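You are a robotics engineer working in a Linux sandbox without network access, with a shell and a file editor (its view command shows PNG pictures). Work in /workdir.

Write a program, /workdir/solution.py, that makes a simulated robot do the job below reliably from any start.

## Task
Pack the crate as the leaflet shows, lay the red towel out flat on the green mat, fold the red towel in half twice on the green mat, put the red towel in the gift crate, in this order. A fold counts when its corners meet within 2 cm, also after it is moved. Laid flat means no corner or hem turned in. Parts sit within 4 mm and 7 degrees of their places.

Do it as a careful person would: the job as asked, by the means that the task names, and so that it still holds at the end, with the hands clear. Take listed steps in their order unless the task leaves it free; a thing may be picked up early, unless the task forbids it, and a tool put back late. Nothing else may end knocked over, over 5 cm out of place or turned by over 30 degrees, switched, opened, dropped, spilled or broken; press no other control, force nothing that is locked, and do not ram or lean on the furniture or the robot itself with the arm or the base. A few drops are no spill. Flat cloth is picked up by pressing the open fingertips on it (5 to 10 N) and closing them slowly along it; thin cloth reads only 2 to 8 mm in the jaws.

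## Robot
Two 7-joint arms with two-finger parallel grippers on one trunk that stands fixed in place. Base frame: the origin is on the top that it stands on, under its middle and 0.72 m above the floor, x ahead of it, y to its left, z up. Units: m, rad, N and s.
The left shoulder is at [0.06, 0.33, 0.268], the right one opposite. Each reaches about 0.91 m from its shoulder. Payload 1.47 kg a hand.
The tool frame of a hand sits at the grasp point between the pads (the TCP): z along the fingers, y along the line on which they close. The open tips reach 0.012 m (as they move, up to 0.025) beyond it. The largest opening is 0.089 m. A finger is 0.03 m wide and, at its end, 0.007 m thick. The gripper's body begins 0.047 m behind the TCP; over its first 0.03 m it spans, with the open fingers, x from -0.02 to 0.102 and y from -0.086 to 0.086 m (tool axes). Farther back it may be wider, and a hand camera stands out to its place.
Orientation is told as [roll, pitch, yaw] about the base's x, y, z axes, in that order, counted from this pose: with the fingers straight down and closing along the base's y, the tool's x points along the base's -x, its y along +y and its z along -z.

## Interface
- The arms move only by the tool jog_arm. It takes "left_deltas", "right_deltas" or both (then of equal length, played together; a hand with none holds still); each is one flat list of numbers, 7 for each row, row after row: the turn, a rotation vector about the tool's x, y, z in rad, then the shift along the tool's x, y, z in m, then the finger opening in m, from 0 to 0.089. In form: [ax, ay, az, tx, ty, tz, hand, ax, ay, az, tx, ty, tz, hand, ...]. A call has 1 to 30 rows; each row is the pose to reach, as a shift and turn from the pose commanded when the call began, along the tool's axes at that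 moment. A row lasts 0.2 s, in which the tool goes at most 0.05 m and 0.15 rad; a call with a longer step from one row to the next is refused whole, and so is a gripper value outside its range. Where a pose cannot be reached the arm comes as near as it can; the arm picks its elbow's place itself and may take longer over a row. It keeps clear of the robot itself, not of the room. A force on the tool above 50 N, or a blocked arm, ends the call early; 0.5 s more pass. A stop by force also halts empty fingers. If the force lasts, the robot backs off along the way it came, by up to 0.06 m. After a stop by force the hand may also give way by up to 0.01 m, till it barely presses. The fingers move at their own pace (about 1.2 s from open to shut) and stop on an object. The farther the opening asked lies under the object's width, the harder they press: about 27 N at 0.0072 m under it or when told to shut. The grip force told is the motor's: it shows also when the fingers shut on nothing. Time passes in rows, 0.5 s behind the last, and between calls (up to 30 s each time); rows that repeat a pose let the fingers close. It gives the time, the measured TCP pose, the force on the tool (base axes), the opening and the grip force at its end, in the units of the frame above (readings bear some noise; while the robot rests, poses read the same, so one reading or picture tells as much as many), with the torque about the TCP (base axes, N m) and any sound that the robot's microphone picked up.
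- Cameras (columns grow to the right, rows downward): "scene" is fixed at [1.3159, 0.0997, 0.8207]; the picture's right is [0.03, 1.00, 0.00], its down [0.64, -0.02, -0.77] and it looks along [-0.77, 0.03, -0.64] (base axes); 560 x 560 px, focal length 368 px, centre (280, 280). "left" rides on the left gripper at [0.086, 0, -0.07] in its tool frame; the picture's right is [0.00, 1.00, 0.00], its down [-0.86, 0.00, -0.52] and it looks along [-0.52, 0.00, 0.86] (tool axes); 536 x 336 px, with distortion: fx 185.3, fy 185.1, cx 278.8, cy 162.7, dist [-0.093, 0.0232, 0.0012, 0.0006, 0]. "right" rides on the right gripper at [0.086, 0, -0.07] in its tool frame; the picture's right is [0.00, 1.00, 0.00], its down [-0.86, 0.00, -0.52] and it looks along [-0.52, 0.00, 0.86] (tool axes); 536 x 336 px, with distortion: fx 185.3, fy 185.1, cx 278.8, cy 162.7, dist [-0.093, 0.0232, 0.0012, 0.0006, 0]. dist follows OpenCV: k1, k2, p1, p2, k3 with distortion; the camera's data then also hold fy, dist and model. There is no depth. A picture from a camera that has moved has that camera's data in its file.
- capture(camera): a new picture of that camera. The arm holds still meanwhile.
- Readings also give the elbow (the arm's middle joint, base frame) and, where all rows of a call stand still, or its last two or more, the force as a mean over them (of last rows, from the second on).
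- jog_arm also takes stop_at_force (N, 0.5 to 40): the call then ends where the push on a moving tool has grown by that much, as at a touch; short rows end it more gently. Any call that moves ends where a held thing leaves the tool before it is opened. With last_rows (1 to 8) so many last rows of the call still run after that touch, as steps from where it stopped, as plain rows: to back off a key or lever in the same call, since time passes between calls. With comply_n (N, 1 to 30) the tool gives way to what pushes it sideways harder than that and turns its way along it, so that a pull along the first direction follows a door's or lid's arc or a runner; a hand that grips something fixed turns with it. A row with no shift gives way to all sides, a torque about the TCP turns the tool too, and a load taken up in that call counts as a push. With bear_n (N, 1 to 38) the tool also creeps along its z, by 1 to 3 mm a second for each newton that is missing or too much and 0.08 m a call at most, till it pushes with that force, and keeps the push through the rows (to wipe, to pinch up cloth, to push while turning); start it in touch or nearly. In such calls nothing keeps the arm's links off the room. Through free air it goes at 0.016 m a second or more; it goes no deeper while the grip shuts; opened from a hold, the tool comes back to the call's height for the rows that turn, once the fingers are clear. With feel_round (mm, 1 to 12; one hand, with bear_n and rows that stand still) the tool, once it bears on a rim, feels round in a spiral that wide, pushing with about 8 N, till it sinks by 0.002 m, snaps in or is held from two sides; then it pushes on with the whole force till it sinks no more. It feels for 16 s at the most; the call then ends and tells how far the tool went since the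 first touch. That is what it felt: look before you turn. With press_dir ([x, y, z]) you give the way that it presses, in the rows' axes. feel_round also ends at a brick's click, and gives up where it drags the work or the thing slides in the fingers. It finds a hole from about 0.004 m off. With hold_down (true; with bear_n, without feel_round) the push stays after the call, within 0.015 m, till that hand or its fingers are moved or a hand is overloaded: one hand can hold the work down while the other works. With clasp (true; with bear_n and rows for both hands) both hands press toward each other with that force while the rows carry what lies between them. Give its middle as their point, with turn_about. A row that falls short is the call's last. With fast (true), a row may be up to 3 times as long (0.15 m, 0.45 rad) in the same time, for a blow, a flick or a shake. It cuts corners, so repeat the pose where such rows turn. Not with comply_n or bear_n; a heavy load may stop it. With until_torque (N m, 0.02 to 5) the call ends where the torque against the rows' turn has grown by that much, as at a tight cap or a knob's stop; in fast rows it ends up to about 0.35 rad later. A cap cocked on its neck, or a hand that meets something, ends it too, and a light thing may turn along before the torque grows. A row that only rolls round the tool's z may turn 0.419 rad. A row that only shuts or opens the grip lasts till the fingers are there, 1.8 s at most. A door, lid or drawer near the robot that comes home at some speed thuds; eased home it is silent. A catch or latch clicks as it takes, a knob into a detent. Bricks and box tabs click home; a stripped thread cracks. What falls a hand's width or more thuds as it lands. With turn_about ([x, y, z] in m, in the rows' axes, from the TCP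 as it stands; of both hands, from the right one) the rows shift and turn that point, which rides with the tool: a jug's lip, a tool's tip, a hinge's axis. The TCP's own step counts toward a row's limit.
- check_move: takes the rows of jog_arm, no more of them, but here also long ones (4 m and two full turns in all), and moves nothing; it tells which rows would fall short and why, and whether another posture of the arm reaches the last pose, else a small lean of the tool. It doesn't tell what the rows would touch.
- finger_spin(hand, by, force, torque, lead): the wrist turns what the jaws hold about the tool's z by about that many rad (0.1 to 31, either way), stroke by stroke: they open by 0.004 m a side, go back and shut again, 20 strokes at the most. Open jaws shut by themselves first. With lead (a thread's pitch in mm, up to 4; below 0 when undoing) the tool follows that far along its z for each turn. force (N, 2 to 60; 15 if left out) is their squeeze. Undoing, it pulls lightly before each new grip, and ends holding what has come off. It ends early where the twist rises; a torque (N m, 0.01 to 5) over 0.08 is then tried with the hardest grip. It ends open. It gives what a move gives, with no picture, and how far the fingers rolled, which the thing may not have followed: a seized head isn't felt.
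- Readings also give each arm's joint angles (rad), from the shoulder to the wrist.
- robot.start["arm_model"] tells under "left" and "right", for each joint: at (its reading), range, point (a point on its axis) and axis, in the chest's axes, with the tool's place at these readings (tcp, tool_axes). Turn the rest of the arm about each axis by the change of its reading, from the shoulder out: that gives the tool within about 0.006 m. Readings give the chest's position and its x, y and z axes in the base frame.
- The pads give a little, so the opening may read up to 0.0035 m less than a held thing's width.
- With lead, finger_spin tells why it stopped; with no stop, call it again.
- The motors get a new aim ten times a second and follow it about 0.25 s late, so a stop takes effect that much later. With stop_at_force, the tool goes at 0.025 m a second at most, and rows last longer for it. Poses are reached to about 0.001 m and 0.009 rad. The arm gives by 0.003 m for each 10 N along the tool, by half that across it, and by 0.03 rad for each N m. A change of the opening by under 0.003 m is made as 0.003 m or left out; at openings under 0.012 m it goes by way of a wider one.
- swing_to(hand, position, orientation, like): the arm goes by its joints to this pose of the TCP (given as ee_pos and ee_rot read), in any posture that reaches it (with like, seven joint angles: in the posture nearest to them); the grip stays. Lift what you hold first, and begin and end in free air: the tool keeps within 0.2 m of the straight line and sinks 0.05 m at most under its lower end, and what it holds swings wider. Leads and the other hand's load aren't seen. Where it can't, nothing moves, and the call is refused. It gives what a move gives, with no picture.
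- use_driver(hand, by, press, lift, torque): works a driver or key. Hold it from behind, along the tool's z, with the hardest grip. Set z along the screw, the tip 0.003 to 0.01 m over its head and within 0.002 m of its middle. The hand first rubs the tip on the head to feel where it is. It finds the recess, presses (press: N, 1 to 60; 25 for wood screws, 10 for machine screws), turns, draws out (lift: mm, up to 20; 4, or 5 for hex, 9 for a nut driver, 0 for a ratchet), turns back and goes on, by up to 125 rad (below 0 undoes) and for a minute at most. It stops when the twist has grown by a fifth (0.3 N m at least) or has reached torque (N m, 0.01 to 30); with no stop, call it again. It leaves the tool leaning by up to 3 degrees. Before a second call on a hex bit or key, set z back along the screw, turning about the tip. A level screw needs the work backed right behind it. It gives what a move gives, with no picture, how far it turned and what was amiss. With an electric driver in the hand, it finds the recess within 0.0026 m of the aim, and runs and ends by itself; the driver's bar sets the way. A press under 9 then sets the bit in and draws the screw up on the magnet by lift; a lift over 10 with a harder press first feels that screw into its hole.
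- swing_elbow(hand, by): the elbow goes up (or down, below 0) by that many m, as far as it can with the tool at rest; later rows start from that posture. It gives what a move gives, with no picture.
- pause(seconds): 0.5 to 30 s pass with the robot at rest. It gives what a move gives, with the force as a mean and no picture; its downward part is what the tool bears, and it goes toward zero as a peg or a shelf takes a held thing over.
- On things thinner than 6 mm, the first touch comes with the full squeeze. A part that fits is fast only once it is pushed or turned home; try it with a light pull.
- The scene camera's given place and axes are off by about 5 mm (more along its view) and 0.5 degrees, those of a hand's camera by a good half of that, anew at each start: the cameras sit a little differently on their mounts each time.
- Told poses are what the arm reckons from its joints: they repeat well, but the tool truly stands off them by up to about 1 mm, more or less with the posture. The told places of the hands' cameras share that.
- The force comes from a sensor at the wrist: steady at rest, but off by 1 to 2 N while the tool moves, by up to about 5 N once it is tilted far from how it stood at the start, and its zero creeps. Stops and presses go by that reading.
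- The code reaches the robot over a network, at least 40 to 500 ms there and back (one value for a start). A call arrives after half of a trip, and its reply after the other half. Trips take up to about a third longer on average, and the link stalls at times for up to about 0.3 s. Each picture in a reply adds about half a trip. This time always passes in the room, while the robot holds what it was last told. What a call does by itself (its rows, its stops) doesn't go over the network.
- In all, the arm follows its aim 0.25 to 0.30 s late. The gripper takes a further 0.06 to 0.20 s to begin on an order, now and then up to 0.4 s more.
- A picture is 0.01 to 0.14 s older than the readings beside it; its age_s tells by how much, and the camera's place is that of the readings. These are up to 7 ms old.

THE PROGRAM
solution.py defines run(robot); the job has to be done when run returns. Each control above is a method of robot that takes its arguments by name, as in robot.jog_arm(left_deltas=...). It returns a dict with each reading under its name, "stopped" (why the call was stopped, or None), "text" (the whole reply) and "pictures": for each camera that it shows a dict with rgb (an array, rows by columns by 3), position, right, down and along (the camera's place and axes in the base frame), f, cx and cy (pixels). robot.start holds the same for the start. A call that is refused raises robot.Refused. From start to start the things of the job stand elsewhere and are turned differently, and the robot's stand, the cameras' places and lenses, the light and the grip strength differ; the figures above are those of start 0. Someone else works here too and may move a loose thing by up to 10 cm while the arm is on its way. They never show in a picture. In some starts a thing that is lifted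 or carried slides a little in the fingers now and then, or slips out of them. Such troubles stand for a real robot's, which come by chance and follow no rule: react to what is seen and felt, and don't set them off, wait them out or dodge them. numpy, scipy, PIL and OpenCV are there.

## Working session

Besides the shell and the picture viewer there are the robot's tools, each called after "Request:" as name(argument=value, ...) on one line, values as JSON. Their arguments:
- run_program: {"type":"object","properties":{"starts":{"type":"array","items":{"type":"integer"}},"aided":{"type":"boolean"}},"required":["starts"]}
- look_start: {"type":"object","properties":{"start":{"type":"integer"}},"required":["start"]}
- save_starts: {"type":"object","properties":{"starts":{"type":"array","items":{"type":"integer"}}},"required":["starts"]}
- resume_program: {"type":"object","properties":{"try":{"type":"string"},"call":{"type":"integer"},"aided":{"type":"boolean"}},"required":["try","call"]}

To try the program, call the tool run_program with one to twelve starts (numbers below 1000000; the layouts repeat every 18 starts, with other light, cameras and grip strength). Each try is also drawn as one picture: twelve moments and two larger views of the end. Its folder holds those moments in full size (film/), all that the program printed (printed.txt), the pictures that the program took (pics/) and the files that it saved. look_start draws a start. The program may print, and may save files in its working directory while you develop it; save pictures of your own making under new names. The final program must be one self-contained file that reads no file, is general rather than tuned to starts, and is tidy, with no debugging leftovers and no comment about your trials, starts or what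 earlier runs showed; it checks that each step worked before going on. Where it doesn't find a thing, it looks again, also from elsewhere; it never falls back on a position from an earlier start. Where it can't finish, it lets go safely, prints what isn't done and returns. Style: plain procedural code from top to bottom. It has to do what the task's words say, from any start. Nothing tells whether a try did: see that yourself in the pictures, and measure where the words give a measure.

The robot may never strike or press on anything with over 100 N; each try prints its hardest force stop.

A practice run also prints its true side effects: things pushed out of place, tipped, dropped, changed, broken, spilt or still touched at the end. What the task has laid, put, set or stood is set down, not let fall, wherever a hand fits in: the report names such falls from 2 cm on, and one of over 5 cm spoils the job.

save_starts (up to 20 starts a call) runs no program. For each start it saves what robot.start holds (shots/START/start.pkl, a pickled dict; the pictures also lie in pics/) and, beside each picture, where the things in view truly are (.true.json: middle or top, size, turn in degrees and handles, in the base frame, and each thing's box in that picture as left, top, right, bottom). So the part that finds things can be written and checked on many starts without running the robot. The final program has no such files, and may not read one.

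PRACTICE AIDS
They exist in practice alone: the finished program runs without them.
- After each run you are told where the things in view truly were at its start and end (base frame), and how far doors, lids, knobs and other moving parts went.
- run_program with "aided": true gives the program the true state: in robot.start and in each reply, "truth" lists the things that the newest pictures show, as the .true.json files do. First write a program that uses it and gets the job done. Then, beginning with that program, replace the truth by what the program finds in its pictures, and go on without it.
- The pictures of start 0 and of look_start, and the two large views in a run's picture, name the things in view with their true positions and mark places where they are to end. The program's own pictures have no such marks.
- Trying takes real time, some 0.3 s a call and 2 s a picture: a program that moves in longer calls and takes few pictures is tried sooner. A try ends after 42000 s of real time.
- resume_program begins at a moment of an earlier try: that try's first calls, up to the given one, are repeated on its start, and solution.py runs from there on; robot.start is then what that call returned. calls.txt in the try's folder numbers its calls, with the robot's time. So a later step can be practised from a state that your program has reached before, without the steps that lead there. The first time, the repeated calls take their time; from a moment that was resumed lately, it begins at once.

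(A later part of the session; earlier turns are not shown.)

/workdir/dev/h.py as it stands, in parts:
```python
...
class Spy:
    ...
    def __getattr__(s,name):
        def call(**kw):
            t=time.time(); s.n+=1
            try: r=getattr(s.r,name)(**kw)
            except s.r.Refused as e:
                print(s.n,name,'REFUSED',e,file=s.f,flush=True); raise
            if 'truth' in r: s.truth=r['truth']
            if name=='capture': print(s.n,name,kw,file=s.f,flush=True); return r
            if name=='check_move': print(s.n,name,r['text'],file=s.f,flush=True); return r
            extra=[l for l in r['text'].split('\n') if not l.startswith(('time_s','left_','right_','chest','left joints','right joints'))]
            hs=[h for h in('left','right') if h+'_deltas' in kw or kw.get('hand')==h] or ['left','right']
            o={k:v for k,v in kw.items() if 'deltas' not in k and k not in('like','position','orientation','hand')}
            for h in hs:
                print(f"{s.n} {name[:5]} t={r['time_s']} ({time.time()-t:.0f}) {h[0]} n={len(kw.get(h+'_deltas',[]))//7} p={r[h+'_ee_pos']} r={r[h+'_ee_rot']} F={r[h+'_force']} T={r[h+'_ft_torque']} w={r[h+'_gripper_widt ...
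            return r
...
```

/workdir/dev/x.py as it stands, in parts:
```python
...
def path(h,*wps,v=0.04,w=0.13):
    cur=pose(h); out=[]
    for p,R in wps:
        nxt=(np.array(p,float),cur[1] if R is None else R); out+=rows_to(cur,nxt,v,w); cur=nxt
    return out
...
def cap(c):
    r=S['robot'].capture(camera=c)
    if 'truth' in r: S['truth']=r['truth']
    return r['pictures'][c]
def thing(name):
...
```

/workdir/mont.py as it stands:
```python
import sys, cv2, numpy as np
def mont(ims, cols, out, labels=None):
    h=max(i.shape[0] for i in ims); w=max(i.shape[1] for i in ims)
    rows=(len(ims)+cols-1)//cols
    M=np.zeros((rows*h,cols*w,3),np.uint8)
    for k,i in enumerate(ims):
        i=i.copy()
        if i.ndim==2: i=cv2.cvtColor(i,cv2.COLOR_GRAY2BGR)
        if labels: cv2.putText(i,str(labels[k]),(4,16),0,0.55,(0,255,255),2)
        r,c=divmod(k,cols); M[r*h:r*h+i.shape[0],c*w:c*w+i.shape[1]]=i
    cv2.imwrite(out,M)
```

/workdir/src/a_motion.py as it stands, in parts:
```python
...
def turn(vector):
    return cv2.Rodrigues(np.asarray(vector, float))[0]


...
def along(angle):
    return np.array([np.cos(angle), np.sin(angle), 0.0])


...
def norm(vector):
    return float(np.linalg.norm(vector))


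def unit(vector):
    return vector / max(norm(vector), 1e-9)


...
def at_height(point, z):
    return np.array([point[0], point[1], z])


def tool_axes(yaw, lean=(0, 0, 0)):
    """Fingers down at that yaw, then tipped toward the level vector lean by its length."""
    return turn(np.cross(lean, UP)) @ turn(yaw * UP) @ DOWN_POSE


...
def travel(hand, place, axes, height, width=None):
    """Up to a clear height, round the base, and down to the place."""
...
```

View /workdir/viz/a.png

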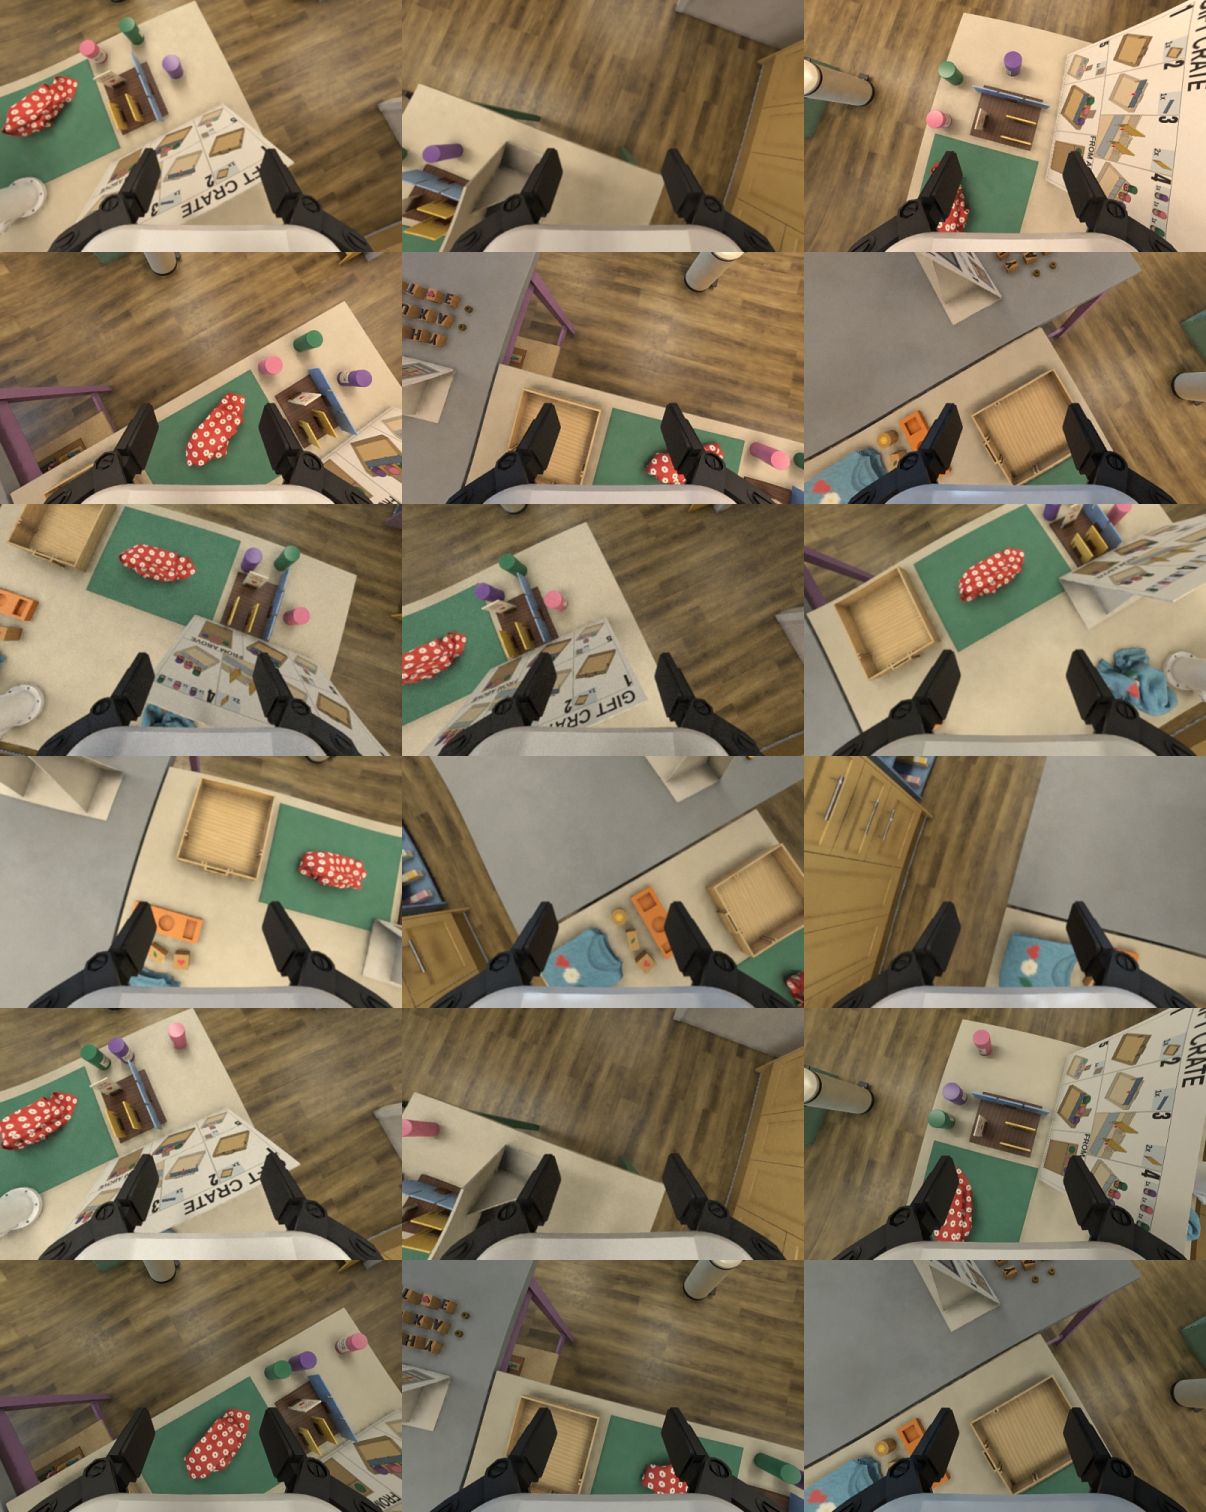

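```bash
cd /workdir && cat > src/b_vision.py <<'EOF'
# ---------------------------------------------------------------- pictures

# Each colour: its range of hue in degrees, its least saturation, and weights on red, green and
# blue that make it stand out from the table.
COLOURS = {
    "wood": ((24, 44), 0.36, (1.0, 0.0, 0.0)),
    "green": ((105, 175), 0.2, (-1.0, 1.0, 0.0)),
    "blue": ((195, 240), 0.18, (-1.0, 0.0, 1.0)),
    "yellow": ((38, 62), 0.48, (0.0, 1.0, -1.2)),
    "pink": ((322, 362), 0.2, (1.0, -1.0, 0.0)),
    "purple": ((255, 305), 0.18, (0.0, -1.0, 1.0)),
    "white": ((0, 360), 0.0, (0.0, 0.0, 0.7)),
    "red": ((342, 376), 0.45, (1.0, -1.0, 0.0)),
}


def prepared(picture, hand):
    rgb = np.asarray(picture["rgb"], np.float32)
    hsv = cv2.cvtColor(cv2.GaussianBlur(rgb, (0, 0), 0.7) / 255, cv2.COLOR_RGB2HSV)
    fingers = (hsv[..., 2] < 0.27) & (hsv[..., 1] * hsv[..., 2] < 0.075)
    fingers[:172] = False
    fingers[274:] = True
    fingers = cv2.morphologyEx(fingers.astype(np.uint8), cv2.MORPH_OPEN, np.ones((3, 3)))
    return {"hand": hand, "rgb": rgb, "hsv": hsv, "free": cv2.dilate(fingers, np.ones((7, 7))) == 0,
            "told": (np.array(picture["position"]),
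                     np.array([picture["right"], picture["down"], picture["along"]]).T),
            "focal": np.array([picture["f"], picture.get("fy", picture["f"])]),
            "centre": np.array([picture["cx"], picture["cy"]]), "dist": np.array(picture["dist"])}


def look(hand):
    return prepared(state["robot"].capture(camera=hand)["pictures"][hand], hand)


def look_from(hand, eye, yaw, tilt, height):
    """Puts the camera at eye, the tool tipped by tilt toward the camera's side, and takes a picture."""
    axes = tool_axes(yaw, -tilt * along(yaw))
    travel(hand, eye - axes @ CAMERA_AT, axes, height)
    return look(hand)


def camera(picture):
    """The camera's place and axes, corrected for how it really sits on its mount."""
    (place, axes), mount = picture["told"], state["mount"][picture["hand"]]
    return place + axes @ mount[:3], axes @ turn(mount[3:])


def project(picture, points):
    place, axes = camera(picture)
    seen = (points - place) @ axes
    x, y = (seen[..., k] / np.maximum(seen[..., 2], 1e-3) for k in (0, 1))
    k1, k2, p1, p2, k3 = picture["dist"]
    r2 = x * x + y * y
    gain = 1 + r2 * (k1 + r2 * (k2 + r2 * k3))
    bent = np.stack([x * gain + 2 * p1 * x * y + p2 * (r2 + 2 * x * x),
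                     y * gain + 2 * p2 * x * y + p1 * (r2 + 2 * y * y)], -1)
    return np.clip(picture["centre"] + picture["focal"] * bent, -5000, 5000)


def sample(image, pixels, border=cv2.BORDER_CONSTANT):
    flat = pixels.reshape(len(pixels), -1, 2).astype(np.float32)
    values = cv2.remap(image.astype(np.float32), flat, None, cv2.INTER_LINEAR, borderMode=border)
    return values.reshape(pixels.shape[:-1] + image.shape[2:])


def coloured(picture, colour):
    (low, high), least, _ = COLOURS[colour]
    hue, saturation, value = np.moveaxis(picture["hsv"], -1, 0)
    return ((hue - low) % 360 < high - low) & (saturation > least) & (value > 0.18)


def contrast(picture, colour):
    return picture["rgb"] @ np.array(COLOURS[colour][2], np.float32)


# ---------------------------------------------------------------- a rough search from above

CELL = 0.005


def grid(centre, reach, cell=CELL):
    steps = np.arange(-reach, reach + cell / 2, cell)
    return np.stack([*np.meshgrid(centre[0] + steps, centre[1] + steps, indexing="ij"),
                     np.zeros((len(steps), len(steps)))], -1)


def votes(pictures, colour, heights, cells, ignore=None):
    """For each cell, the share of the views that show the colour at these heights above it."""
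    hits, views = 0.0, 0.0
    for picture in pictures:
        free = picture["free"] & ~ignore(picture) if ignore else picture["free"]
        layers = np.dstack([coloured(picture, colour) & free, free])
        for z in heights:
            seen = sample(layers, project(picture, cells + z * UP))
            hits, views = hits + seen[..., 0], views + seen[..., 1]
    return hits / np.maximum(views, 1.3 * len(heights))


def search(layer, cells, size, yaws, count=1):
    """The best (score, [x, y, yaw]) of a rectangle, or of a disc, that is full inside and empty around."""
    margin = 0.006 if min(size) < 0.1 else 0.012
    offsets = grid((0, 0), norm(size) / 2 + 0.035)
    scores = []
    for yaw in yaws:
        local = offsets @ turn(yaw * UP)
        beyond = (np.max(np.abs(local[..., :2]) - np.array(size) / 2, -1) if len(size) == 2
                  else np.linalg.norm(local, axis=-1) - size[0] / 2)
        inside, around = beyond < 0.002, (beyond > margin) & (beyond < margin + 0.014)
        kernel = inside / inside.sum() - around / around.sum()
        scores.append(cv2.filter2D(layer.astype(np.float32), -1, kernel.astype(np.float32)))
    best, which = np.max(scores, 0), np.argmax(scores, 0)
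    found = []
    for _ in range(count):
        index = np.unravel_index(np.argmax(best), best.shape)
        found.append((best[index], np.r_[cells[index][:2], yaws[which[index]]]))
        best[np.linalg.norm(cells - cells[index], axis=-1) < 0.045] = -1
    return found


# ---------------------------------------------------------------- fitting outlines to pictures

def edge(start, end, face, other, spacing):
    """Samples (point, half length, face normal, face normal) of the edge between two faces."""
    start, end = np.array(start, float), np.array(end, float)
    count = max(1, round(norm(end - start) / spacing))
    step = (end - start) / count
    return [(start + (k + 0.5) * step, 0.35 * step, face, other) for k in range(count)]


def prism(corners, low, high, spacing):
    """The edges of an upright convex solid; its corners go round counter-clockwise."""
    corners = [at_height(corner, 0) for corner in corners]
    edges = []
    for before, a, b in zip(corners[-1:] + corners, corners, corners[1:] + corners):
        side, last_side = unit(np.cross(b - a, UP)), unit(np.cross(a - before, UP))
        edges += edge(a + high * UP, b + high * UP, UP, side, spacing)
        edges += edge(a + low * UP, b + low * UP, -UP, side, spacing)
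        edges += edge(a + low * UP, a + high * UP, side, last_side, spacing)
    return np.array(edges)


def rectangle(length, width):
    return [np.array([x * length, y * width]) / 2 for x, y in ((1, 1), (-1, 1), (-1, -1), (1, -1))]


def level_frame(place):
    return at_height(place, 0), turn(place[2] * UP)


def find_edges(picture, outline, frame, colour, reach):
    """Which samples of the outline are in view and found, and where and across what they lie."""
    origin, axes = frame
    points, half, face, other = (outline[:, k] @ axes.T for k in range(4))
    points = points + origin
    sight = camera(picture)[0] - points
    on_outline = (((sight * face).sum(1) > 0) != ((sight * other).sum(1) > 0)) | (face == other).all(1)
    pixels = project(picture, points)
    tangent = project(picture, points + half) - pixels
    normal = tangent[:, ::-1] * [-1, 1] / (np.linalg.norm(tangent, axis=1, keepdims=True) + 1e-9)
    outward = project(picture, points + 1e-4 * (face + other)) - pixels
    normal *= np.sign((normal * outward).sum(1, keepdims=True))
    across = np.arange(-reach - 1.5, reach + 1.6, 0.25)
    patch = (pixels[:, None, None] + across[:, None, None] * normal[:, None, None]
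             + np.linspace(-1, 1, 5)[:, None] * tangent[:, None, None])
    profile = sample(contrast(picture, colour), patch, cv2.BORDER_REPLICATE).mean(2)
    fall = -4 * ndimage.gaussian_filter1d(profile, 2.5, axis=1, order=1)
    peak = np.argmax(fall[:, 6:-6], 1) + 6
    a, b, c = (fall[np.arange(len(peak)), peak + k] for k in (-1, 0, 1))
    offset = across[peak] + 0.125 * np.clip((a - c) / np.minimum(a - 2 * b + c, -1e-6), -2, 2)
    in_view = on_outline & (sample(picture["free"], pixels[:, None] + [[-3, -3], [3, 3]]).min(1) > 0.9)
    found = in_view & (b >= np.maximum(a, c)) & (b > 3.5)
    return in_view, found, pixels + offset[:, None] * normal, normal, np.minimum(b / 14, 1)


def fit(pictures, outline, colour, guess, reaches=(4, 2.5, 1.5), frame=level_frame, calibrate=False):
    """Moves a guess till the outline lies on the pictures' edges; also gives the share that does.

    With calibrate, the seat of the camera on its mount is found along with it.
    """
    hand, count = pictures[0]["hand"], len(guess)
    values = np.r_[guess, state["mount"][hand] if calibrate else []]
    expected = np.r_[guess, np.zeros(6)][:len(values)]
    stiffness = np.r_[[3.0] * count, [100.0] * 3, [60.0] * 3][:len(values)]

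    def misses(trial, edges, weighted=True):
        if calibrate:
            state["mount"][hand] = trial[count:].copy()
        origin, axes = frame(trial[:count])
        gaps = [((project(picture, origin + outline[found, 0] @ axes.T) - pixels[found])
                 * normal[found]).sum(1) * (weight[found] if weighted else 1)
                for picture, (_, found, pixels, normal, weight) in zip(pictures, edges)]
        return np.concatenate(gaps + [(trial - expected) * stiffness] * weighted)

    for reach in reaches:
        edges = [find_edges(picture, outline, frame(values[:count]), colour, reach)
                 for picture in pictures]
        values = least_squares(misses, values, args=(edges,), loss="cauchy", f_scale=0.25 * reach,
                               x_scale=1e-3, max_nfev=12).x
        gaps = misses(values, edges, weighted=False)
    in_view = sum(seen[0].sum() for seen in edges)
    return values[:count], (np.abs(gaps) < 0.6 * reaches[-1]).sum() / max(in_view, 8)


def best_fit(pictures, outline, colour, guesses, reaches=(4, 2.5, 1.5)):
    return max((fit(pictures, outline, colour, guess, reaches) for guess in guesses),
               key=lambda result: result[1])
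EOF
cat > src/c_things.py <<'EOF'
# ---------------------------------------------------------------- the things of the job

# The crate in its own frame: x across it, y from the back with the pocket to the front.
RIM, FLOOR, WALL = 0.0415, 0.005, 0.0056
HALF_WIDTH, HALF_DEPTH = 0.1178, 0.1347
GROOVE, RIB = 0.0054, 0.0058
SIDE_GROOVES_Y, BACK_GROOVES_X = -0.0559, 0.039
POCKET_HALF_WIDTH, POCKET_Y = 0.0288, -0.1431

MAT_SIZE, MAT_TOP = (0.456, 0.346), 0.003
RACK_TOP, BOARD_THICKNESS, TIN_WIDTH = 0.006, 0.004, 0.053

# Boards: colour, length and height. Tins: colour and height.
BOARDS = {"long divider": ("blue", 0.234, 0.05), "first short divider": ("yellow", 0.088, 0.05),
          "second short divider": ("yellow", 0.088, 0.05), "greeting board": ("white", 0.056, 0.085)}
TINS = {"tea tin": ("green", 0.070), "candle tin": ("pink", 0.062), "cocoa tin": ("purple", 0.066)}

# Where the leaflet puts them: x, y and yaw in the crate's frame. A short divider's notch is ahead.
CELLS_X, CELLS_Y = 0.0794, -0.0963
PLACES = {"long divider": (0.0, SIDE_GROOVES_Y, 0.0),
          "first short divider": (-BACK_GROOVES_X, -0.0899, np.pi / 2),
          "second short divider": (BACK_GROOVES_X, -0.0899, np.pi / 2),
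          "tea tin": (CELLS_X, CELLS_Y, 0.0), "candle tin": (0.0, CELLS_Y, 0.0),
          "cocoa tin": (-CELLS_X, CELLS_Y, 0.0), "greeting board": (0.0, POCKET_Y, 0.0)}


def crate_outline():
    """The edges of the light top of the crate's walls, ribs and pocket."""
    edges = []

    def add(start, end, outward, spacing=0.018):
        outward = at_height(outward, 0)
        edges.extend(edge(at_height(start, RIM), at_height(end, RIM), outward, outward, spacing))

    x, y, groove_y = HALF_WIDTH, HALF_DEPTH, SIDE_GROOVES_Y
    for side in (-1, 1):
        add((side * x, 0.005 - y), (side * x, groove_y - 0.012), (-side, 0))
        add((side * x, groove_y + 0.012), (side * x, y - 0.005), (-side, 0))
        add((side * (x + WALL), -y), (side * (x + WALL), y), (side, 0))
        add((side * (x - 0.005), -y), (side * (BACK_GROOVES_X + 0.012), -y), (0, 1))
        add((side * x, -y - WALL), (side * (POCKET_HALF_WIDTH + 0.008), -y - WALL), (0, -1))
        add((side * POCKET_HALF_WIDTH, -y - WALL), (side * POCKET_HALF_WIDTH, -y - 2 * WALL), (-side, 0))
        add((-POCKET_HALF_WIDTH, POCKET_Y + side * WALL / 2), (POCKET_HALF_WIDTH, POCKET_Y + side * WALL / 2),
            (0, -side), 0.01)
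        for rib in (-1, 1):
            for off, facing in ((rib * GROOVE / 2, -rib), (rib * (GROOVE / 2 + RIB), rib)):
                add((side * x, groove_y + off), (side * (x - RIB), groove_y + off), (0, facing))
                add((side * BACK_GROOVES_X + off, -y), (side * BACK_GROOVES_X + off, RIB - y), (facing, 0))
    add((0.012 - BACK_GROOVES_X, -y), (BACK_GROOVES_X - 0.012, -y), (0, 1))
    add((0.005 - x, y), (x - 0.005, y), (0, -1))
    add((-x, y + WALL), (x, y + WALL), (0, 1))
    return np.array(edges)


def board_outline(name, foot):
    _, length, height = BOARDS[name]
    return prism(rectangle(length, BOARD_THICKNESS), foot, foot + height, 0.008)


def tin_outline(name, foot):
    corners = [TIN_WIDTH / 2 * along(angle) for angle in np.radians(np.arange(0, 360, 10))]
    return prism(corners, foot, foot + TINS[name][1], 0.012)


def mat_outline():
    return prism(rectangle(*MAT_SIZE), 0.0, MAT_TOP, 0.02)


def shifted(place, x, y, yaw=0.0):
    """A place (x, y, yaw) that is given in the frame of another."""
    return np.r_[(at_height(place, 0) + turn(place[2] * UP) @ [x, y, 0])[:2], place[2] + yaw]


def mat_pixels(picture):
    corners = [at_height(shifted(state["mat"], *corner), MAT_TOP) for corner in rectangle(*MAT_SIZE)]
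    rim = [a + share * (b - a) for a, b in zip(corners, corners[1:] + corners) for share in np.arange(0, 1, 0.05)]
    mask = np.zeros(picture["free"].shape, np.uint8)
    cv2.fillPoly(mask, [project(picture, np.array(rim)).astype(np.int32)], 1)
    return cv2.dilate(mask, np.ones((7, 7))) > 0


# ---------------------------------------------------------------- finding them

WORK_AREA = ((0.35, 0.05), 0.85)
HALF_TURN = np.radians(np.arange(0, 180, 3))


def spot_mat(pictures):
    cells = grid(*WORK_AREA)
    layer = votes(pictures, "green", [MAT_TOP], cells) + votes(pictures, "red", [MAT_TOP], cells)
    score, guess = search(layer, cells, MAT_SIZE, HALF_TURN)[0]
    return fit(pictures, mat_outline(), "green", guess, (6, 4, 3))[0] if score > 0.5 else None


def spot_crate(pictures, area=WORK_AREA):
    cells = grid(*area)
    size = (2 * (HALF_WIDTH + WALL), 2 * (HALF_DEPTH + WALL))
    score, guess = search(votes(pictures, "wood", [RIM / 2], cells), cells, size, HALF_TURN)[0]
    state["score"] = score
    return guess if score > 0.3 else None


def spot_tin(pictures, name, area=WORK_AREA):
    colour, height = TINS[name]
    cells = grid(*area)
    layer = votes(pictures, colour, [height], cells, mat_pixels if colour == "green" else None)
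    score, guess = search(layer, cells, (TIN_WIDTH,), [0.0])[0]
    state["score"] = score
    return guess if score > 0.35 else None


def spot_boards(pictures, name, area=WORK_AREA, yaws=HALF_TURN, count=1):
    colour, length, height = BOARDS[name]
    cells = grid(*area)
    layer = votes(pictures, colour, RACK_TOP + height * np.array([0.4, 0.6, 0.8]), cells)
    found = search(layer, cells, (length, BOARD_THICKNESS), yaws, count)
    state["score"] = [f[0] for f in found]
    return [guess for score, guess in found if score > 0.2]
EOF
cat > dev/off.py <<'EOF'
import sys; sys.path.insert(0,'/workdir')
from dev.h import *
import json,os
from mont import mont
state.update(mount={h:np.zeros(6) for h in HANDS})
def load(f):
    d=json.load(open(f[:-4]+'.json')); d['rgb']=cv2.imread(f)[:,:,::-1]
    p=prepared(d,'left' if 'left' in f else 'right'); p['file']=f; return p
def loadrun(run): return [load(f) for f in sorted(glob.glob(f'/workdir/runs/{run}/pics/*.png')) if 'scene' not in f]
def truth(s):
    T={}
    for f in glob.glob(f'/workdir/shots/{s%18}/pics/*.true.json'):
        for t in json.load(open(f))['things']:
            p=np.array(t.get('centre',t.get('top'))); L=T.setdefault(t['name'],[])
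            if not any(np.allclose(p,q) for q in L): L.append(p)
    return T
def overlay(pic,items,sc=2):
    im=cv2.resize(pic['rgb'][:,:,::-1].astype(np.uint8),None,fx=sc,fy=sc,interpolation=cv2.INTER_CUBIC)
    for outline,frame,colour in items:
        v,f,q,n,w=find_edges(pic,outline,frame,colour,1.5); uv=project(pic,frame[0]+outline[:,0]@frame[1].T)
        for a,b,o in zip(uv[v],q[v],f[v]):
            cv2.circle(im,tuple(np.round((a+.5)*sc-.5).astype(int).tolist()),1,(255,0,0),-1)
            if o: cv2.circle(im,tuple(np.round((b+.5)*sc-.5).astype(int).tolist()),1,(0,0,255),-1)
    return im
EOF
cat > dev/t1.py <<'EOF'
from dev.off import *
for run in ['017_start3','017_start7','017_start14','016_start1','016_start9','016_start29']:
    s=int(run.split('start')[1]); P=loadrun(run); T=truth(s) if s!=29 else None
    t=time.time(); state['mat']=spot_mat(P); print(run,'mat',state['mat'])
    print('  crate',spot_crate(P),state['score'])
    for n in TINS:
        g=spot_tin(P,n); print('  ',n,g,round(state['score'],2),(g[:2]-T[n][0][:2]) if T and g is not None else '')
    L=spot_boards(P,'long divider'); print('  long',L,np.round(state['score'],2))
    S=spot_boards(P,'first short divider',(L[0],0.2),[L[0][2]],3); print('  short',S,np.round(state['score'],2),round(time.time()-t,1))
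EOF
PYTHONPATH=. python dev/t1.py
```

```text
Traceback (most recent call last):
  File "/workdir/dev/t1.py", line 1, in <module>
    from dev.off import *
  File "/workdir/dev/off.py", line 2, in <module>
    from dev.h import *
  File "/workdir/dev/h.py", line 25, in <module>
    exec(compile(source(),'src','exec'),globals())
    ~~~~^^^^^^^^^^^^^^^^^^^^^^^^^^^^^^^^^^^^^^^^^^
  File "src", line 2, in <module>
ModuleNotFoundError: No module named 'cv2'
```

```bash
cd /workdir && python -m dev.t1
```

```text
017_start3 mat [0.2936 0.367  2.3523]
  crate [0.035  0.66   2.3562] 0.7041193
   tea tin [0.7   0.185 0.   ] 0.53 [-0.004  0.005]
   candle tin [0.595 0.285 0.   ] 0.62 [-0.001  0.004]
   cocoa tin [0.63 0.01 0.  ] 0.52 [-0.002  0.01 ]
  long [array([0.55  , 0.06  , 0.8378])] [0.2]
  short [array([0.43  , 0.115 , 0.8378]), array([0.475 , 0.07  , 0.8378]), array([0.4   , 0.08  , 0.8378])] [0.51 0.32 0.26] 1.4
017_start7 mat [0.6657 0.0563 1.5704]
  crate [0.665  0.45   3.0892] 0.7036399
   tea tin [ 0.8   -0.325  0.   ] 0.66 [-0.006  0.008]
   candle tin [ 0.63  -0.405  0.   ] 0.69 [-0.005  0.013]
   cocoa tin [ 0.755 -0.225  0.   ] 0.54 [-0.003  0.001]
  long [array([ 0.66 , -0.335,  0.   ])] [0.32]
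  short [array([ 0.58, -0.22,  0.  ]), array([ 0.585, -0.285,  0.   ])] [0.46 0.34 0.17] 1.3
017_start14 mat [0.2917 0.3685 2.3642]
  crate [0.03   0.66   2.3562] 0.7126111
   tea tin [0.605 0.265 0.   ] 0.67 [-0.002  0.005]
   candle tin [0.765 0.035 0.   ] 0.66 [0.001 0.004]
   cocoa tin [0.655 0.195 0.   ] 0.65 [-0.002  0.007]
  long [array([0.545 , 0.06  , 0.7854])] [0.34]
  short [array([0.43  , 0.115 , 0.7854]), array([0.47  , 0.065 , 0.7854]), array([0.46  , 0.15  , 0.7854])] [0.56 0.5  0.21] 1.3
016_start1 mat [0.2873 0.3657 2.3594]
  crate [0.05  0.66  0.733] 0.7343064
   tea tin [0.585 0.25  0.   ] 0.65 [-0.002  0.004]
   candle tin [0.72 0.12 0.  ] 0.65 [-0.001  0.004]
   cocoa tin [ 0.59 -0.09  0.  ] 0.66 [0.001 0.009]
  long [array([0.55  , 0.065 , 0.7854])] [0.57]
  short [array([0.43  , 0.115 , 0.7854]), array([0.475 , 0.07  , 0.7854]), array([0.505 , 0.105 , 0.7854])] [0.68 0.61 0.27] 1.3
016_start9 mat [0.2869 0.3685 2.3535]
  crate [0.035  0.66   2.3562] 0.40143588
   tea tin [0.61  0.025 0.   ] 0.51 [-0.004  0.003]
   candle tin [0.745 0.11  0.   ] 0.36 [-0.005  0.01 ]
   cocoa tin [0.62  0.265 0.   ] 0.58 [-0.006  0.001]
  long [array([0.545 , 0.06  , 0.7854])] [0.47]
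  short [array([0.47  , 0.07  , 0.7854]), array([0.425 , 0.11  , 0.7854])] [0.49 0.48 0.2 ] 1.2
016_start29 mat [0.2924 0.3663 2.3533]
  crate [0.06   0.655  0.7854] 0.73260707
   tea tin [0.66  0.035 0.   ] 0.44 
   candle tin [0.73 0.13 0.  ] 0.68 
   cocoa tin [0.61  0.225 0.   ] 0.62 
  long [array([0.55  , 0.06  , 0.8378])] [0.33]
  short [array([0.43  , 0.11  , 0.8378]), array([0.475 , 0.07  , 0.8378]), array([0.46  , 0.145 , 0.8378])] [0.66 0.58 0.3 ] 1.4
```

```bash
cd /workdir && cat > dev/t2.py <<'EOF'
from dev.off import *
for run in ['017_start3','017_start7','017_start14','016_start1','016_start9','016_start29','013_start2','013_start0']:
    P=loadrun(run); print(run)
    for h in HANDS:
        o=[]
        for p in P:
            m=coloured(p,'green')
            if p['hand']==h and m.sum()>4000: c=np.median(p['rgb'][m],0); o.append((c/c[1]).round(2)[[0,2]].tolist()+[int(c[1])])
        print('  ',h,o[:6])
EOF
python -m dev.t2
```

```text
017_start3
   left [[0.75, 0.75, 126], [0.7400000095367432, 0.7400000095367432, 121], [0.7400000095367432, 0.7400000095367432, 118], [0.7400000095367432, 0.75, 122]]
   right [[0.7200000286102295, 0.75, 126], [0.7200000286102295, 0.75, 122]]
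017_start7
   left [[0.6899999976158142, 0.75, 108], [0.6899999976158142, 0.7599999904632568, 123], [0.6899999976158142, 0.75, 134], [0.6899999976158142, 0.75, 110]]
   right [[0.6800000071525574, 0.7699999809265137, 118], [0.6899999976158142, 0.7699999809265137, 119]]
017_start14
   left [[0.6700000166893005, 0.7699999809265137, 109], [0.6700000166893005, 0.7699999809265137, 106], [0.6700000166893005, 0.7699999809265137, 100], [0.6600000262260437, 0.7699999809265137, 103]]
   right [[0.6700000166893005, 0.7799999713897705, 123]]
016_start1
   left [[0.6899999976158142, 0.7799999713897705, 120], [0.6899999976158142, 0.7799999713897705, 130], [0.6899999976158142, 0.7799999713897705, 127], [0.6899999976158142, 0.7799999713897705, 125]]
   right [[0.6499999761581421, 0.7799999713897705, 81], [0.6600000262260437, 0.7900000214576721, 87], [0.6499999761581421, 0.7799999713897705, 79]]
016_start9
   left [[0.6700000166893005, 0.8100000023841858, 147], [0.6600000262260437, 0.800000011920929, 138], [0.6600000262260437, 0.8100000023841858, 154], [0.6700000166893005, 0.8199999928474426, 151]]
   right [[0.6499999761581421, 0.8299999833106995, 146], [0.6399999856948853, 0.8199999928474426, 136], [0.6399999856948853, 0.8199999928474426, 136]]
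016_start29
   left [[0.6899999976158142, 0.7799999713897705, 118], [0.6899999976158142, 0.7799999713897705, 134], [0.699999988079071, 0.7799999713897705, 126], [0.6899999976158142, 0.7799999713897705, 137]]
   right [[0.7099999785423279, 0.7699999809265137, 147], [0.7300000190734863, 0.7799999713897705, 118], [0.7300000190734863, 0.7799999713897705, 121]]
013_start2
   left [[0.7099999785423279, 0.7799999713897705, 129], [0.699999988079071, 0.7799999713897705, 134], [0.6899999976158142, 0.7799999713897705, 120], [0.699999988079071, 0.7799999713897705, 139], [0.7099999785423279, 0.7799999713897705, 139], [0.699999988079071, 0.7699999809265137, 132]]
   right [[0.7200000286102295, 0.7799999713897705, 139]]
013_start0
   left [[0.699999988079071, 0.7400000095367432, 149], [0.6899999976158142, 0.7400000095367432, 121], [0.6899999976158142, 0.75, 123], [0.699999988079071, 0.7400000095367432, 125], [0.699999988079071, 0.75, 132], [0.699999988079071, 0.7400000095367432, 145]]
   right []
```

```bash
cd /workdir && python - <<'EOF'
p='/workdir/src/b_vision.py'; s=open(p).read()
s=s.replace('''    rgb = np.asarray(picture["rgb"], np.float32)
''','''    rgb = (np.asarray(picture["rgb"]) * state["gains"][hand]).astype(np.float32)
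''')
s=s.replace('''return {"hand": hand, "rgb": rgb, "hsv": hsv, "free": cv2.dilate(fingers, np.ones((7, 7))) == 0,
''','''return {"hand": hand, "raw": picture, "rgb": rgb, "hsv": hsv,
            "free": cv2.dilate(fingers, np.ones((7, 7))) == 0,
''')
s=s.replace('''def look_from(hand, eye, yaw, tilt, height):
    """Puts the camera at eye, the tool tipped by tilt toward the camera's side, and takes a picture."""
    axes = tool_axes(yaw, -tilt * along(yaw))
    travel(hand, eye - axes @ CAMERA_AT, axes, height)
    return look(hand)
''','''def viewpoint(eye, yaw, tilt):
    """The pose that puts the camera at eye, with the fingers tipped by tilt toward its side."""
    axes = tool_axes(yaw, -tilt * along(yaw))
    return eye - axes @ CAMERA_AT, axes
''')
s=s.replace('''def search(layer, cells, size, yaws, count=1):''','''def search(layer, cells, size, yaws, count=1, margin=0.006):''').replace('''    margin = 0.006 if min(size) < 0.1 else 0.012
''','')
open(p,'w').write(s)
p='/workdir/src/c_things.py'; s=open(p).read()
s=s.replace('votes(pictures, "wood", [RIM / 2], cells)','votes(pictures, "wood", [RIM], cells)')
s=s.replace('''    found = search(layer, cells, (length, BOARD_THICKNESS), yaws, count)''','''    found = search(layer, cells, (length, 0.01), yaws, count, margin=0.01)''')
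s=s.replace('''def spot_crate(''','''def balance_colours(pictures):
    """Takes each camera's colour cast out of its pictures, with the mat's green as the measure."""
    for hand in HANDS:
        greens = [picture["rgb"][mat_pixels(picture) & coloured(picture, "green")]
                  for picture in pictures if picture["hand"] == hand]
        if sum(map(len, greens)) > 2000:
            green = np.median(np.concatenate(greens), 0)
            state["gains"][hand] = state["gains"][hand] * MAT_GREEN * green[1] / green
    return [prepared(picture["raw"], picture["hand"]) for picture in pictures]


def spot_crate(''')
s=s.replace('MAT_SIZE, MAT_TOP = (0.456, 0.346), 0.003','MAT_SIZE, MAT_TOP, MAT_GREEN = (0.456, 0.346), 0.003, np.array([0.68, 1.0, 0.79])')
open(p,'w').write(s)
EOF
sed -i "s/mount={h:np.zeros(6) for h in HANDS}/mount={h:np.zeros(6) for h in HANDS},gains={h:np.ones(3) for h in HANDS}/" dev/h.py dev/off.py
sed -i "s/print(run,'mat',state\['mat'\])/P=balance_colours(P); print(run,'mat',state['mat'])/; s/s=int(run.split/state['gains']={h:np.ones(3) for h in HANDS}; s=int(run.split/" dev/t1.py; python -m dev.t1 | grep -v 'a tin'
```

```text
017_start3 mat [0.2936 0.367  2.3523]
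  crate [0.035  0.66   2.3562] 0.6539127
   candle tin [0.595 0.285 0.   ] 0.67 [-0.001  0.004]
  long [array([0.55  , 0.06  , 0.7854])] [0.61]
  short [array([0.475 , 0.07  , 0.7854]), array([0.43  , 0.11  , 0.7854]), array([0.445 , 0.035 , 0.7854])] [0.65 0.6  0.27] 1.4
017_start7 mat [0.6657 0.0563 1.5704]
  crate [0.69   0.44   1.5708] 0.6804203
   candle tin [ 0.635 -0.405  0.   ] 0.7 [0.    0.013]
  long [array([0.075, 0.635, 0.   ])] [0.54]
  short [array([0.26 , 0.635, 0.   ])] [0.38 0.1  0.09] 1.4
017_start14 mat [0.2917 0.3685 2.3642]
  crate [0.035  0.665  2.3562] 0.65934414
   candle tin [0.765 0.035 0.   ] 0.67 [0.001 0.004]
  long [array([0.545 , 0.06  , 0.7854])] [0.45]
  short [array([0.43  , 0.115 , 0.7854]), array([0.47  , 0.065 , 0.7854]), array([0.46  , 0.15  , 0.7854])] [0.62 0.51 0.25] 1.4
016_start1 mat [0.2873 0.3657 2.3594]
  crate [0.04   0.66   2.3562] 0.6759236
   candle tin [0.72 0.12 0.  ] 0.65 [-0.001  0.004]
  long [array([0.55  , 0.065 , 0.7854])] [0.51]
  short [array([0.475 , 0.075 , 0.7854]), array([0.43  , 0.115 , 0.7854]), array([0.445 , 0.04  , 0.7854])] [0.57 0.55 0.26] 1.4
016_start9 mat [0.2869 0.3685 2.3535]
  crate [0.03   0.665  2.3562] 0.6802463
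   candle tin [0.745 0.105 0.   ] 0.43 [-0.005  0.005]
  long [array([0.545 , 0.065 , 0.7854])] [0.28]
  short [array([0.425 , 0.115 , 0.7854]), array([0.47  , 0.07  , 0.7854]), array([0.395 , 0.08  , 0.7854])] [0.65 0.6  0.27] 1.4
016_start29 mat [0.2924 0.3663 2.3533]
  crate [0.05   0.66   2.3562] 0.66958964
   candle tin [0.73 0.13 0.  ] 0.68 
  long [array([0.55  , 0.06  , 0.7854])] [0.57]
  short [array([0.43  , 0.11  , 0.7854]), array([0.475 , 0.07  , 0.7854]), array([0.445 , 0.035 , 0.7854])] [0.7  0.69 0.31] 1.4
```

```bash
cd /workdir && python - <<'EOF'
p='/workdir/src/b_vision.py'; s=open(p).read()
s=s.replace('''        kernel = inside / inside.sum() - around / around.sum()
        scores.append(cv2.filter2D(layer.astype(np.float32), -1, kernel.astype(np.float32)))
''','''        kernels = [inside / inside.sum() - side / side.sum()
                   for side in (around & (local[..., 1] > 0), around & (local[..., 1] < 0))]
        scores.append(np.min([cv2.filter2D(layer.astype(float), -1, kernel) for kernel in kernels], 0))
''')
open(p,'w').write(s)
EOF
python -m dev.t1 | grep -v 'mat' | cut -c1-150; cat > dev/t2.py <<'EOF'
from dev.off import *
P=loadrun('016_start9'); state['mat']=spot_mat(P); P=balance_colours(P); ims=[]
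for p in P[:6]:
    im=p['rgb'].clip(0,255).astype(np.uint8)[:,:,::-1].copy(); o=im.copy()
    for c,col in dict(blue=(255,0,0),pink=(255,0,255),yellow=(0,255,255),purple=(128,0,128)).items(): o[coloured(p,c)]=col
    o[~p['free']]//=3
    ims+=[im,o]
mont([cv2.resize(i,None,fx=.7,fy=.7) for i in ims],4,'viz/a.png')
EOF
python -m dev.t2
```

```text
  crate [0.035  0.66   2.3562] 0.6536792318214807
   tea tin [0.705 0.185 0.   ] 0.59 [0.001 0.005]
   candle tin [0.595 0.285 0.   ] 0.66 [-0.001  0.004]
   cocoa tin [0.63 0.01 0.  ] 0.64 [-0.002  0.01 ]
  long [array([0.55  , 0.06  , 0.7854])] [0.59]
  short [array([0.475 , 0.07  , 0.7854]), array([0.43  , 0.11  , 0.7854]), array([0.445 , 0.035 , 0.7854])] [0.65 0.58 0.26] 2.3
  crate [0.69   0.44   1.5184] 0.6394437018383152
   tea tin [ 0.8  -0.32  0.  ] 0.63 [-0.006  0.013]
   candle tin [ 0.63 -0.4   0.  ] 0.63 [-0.005  0.018]
   cocoa tin [ 0.755 -0.22   0.   ] 0.54 [-0.003  0.006]
  long [array([ 0.655, -0.34 ,  0.   ])] [0.41]
  short [array([ 0.58 , -0.225,  0.   ]), array([ 0.58, -0.28,  0.  ])] [0.49 0.44 0.18] 2.2
  crate [0.035  0.665  2.3562] 0.6562911087262615
   tea tin [0.605 0.27  0.   ] 0.65 [-0.002  0.01 ]
   candle tin [0.765 0.035 0.   ] 0.66 [0.001 0.004]
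   cocoa tin [0.655 0.195 0.   ] 0.65 [-0.002  0.007]
  long [array([0.545 , 0.06  , 0.7854])] [0.43]
  short [array([0.43  , 0.115 , 0.7854]), array([0.475 , 0.07  , 0.7854]), array([0.4   , 0.08  , 0.7854])] [0.59 0.5  0.24] 2.2
  crate [0.035  0.655  2.3038] 0.6049288816868761
   tea tin [0.585 0.25  0.   ] 0.63 [-0.002  0.004]
   candle tin [0.72 0.12 0.  ] 0.65 [-0.001  0.004]
   cocoa tin [ 0.59 -0.09  0.  ] 0.61 [0.001 0.009]
  long [array([0.55  , 0.065 , 0.7854])] [0.51]
  short [array([0.475 , 0.075 , 0.7854]), array([0.43  , 0.115 , 0.7854]), array([0.445 , 0.04  , 0.7854])] [0.56 0.54 0.24] 2.3
  crate [0.03   0.66   2.3562] 0.6285940346545348
   tea tin [0.61 0.03 0.  ] 0.46 [-0.004  0.008]
   candle tin [0.745 0.105 0.   ] 0.41 [-0.005  0.005]
   cocoa tin [0.62  0.265 0.   ] 0.49 [-0.006  0.001]
  long [array([0.545 , 0.06  , 0.7854])] [0.27]
  short [array([0.425 , 0.115 , 0.7854]), array([0.47  , 0.07  , 0.7854]), array([0.395 , 0.08  , 0.7854])] [0.62 0.59 0.26] 2.2
  crate [0.04   0.66   2.2515] 0.6022819875235543
   tea tin [0.66  0.035 0.   ] 0.51 
   candle tin [0.73 0.13 0.  ] 0.67 
   cocoa tin [0.61  0.225 0.   ] 0.63 
  long [array([0.55  , 0.06  , 0.7854])] [0.57]
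  short [array([0.475 , 0.07  , 0.7854]), array([0.43  , 0.11  , 0.7854]), array([0.445 , 0.035 , 0.7854])] [0.68 0.68 0.3 ] 2.3
```

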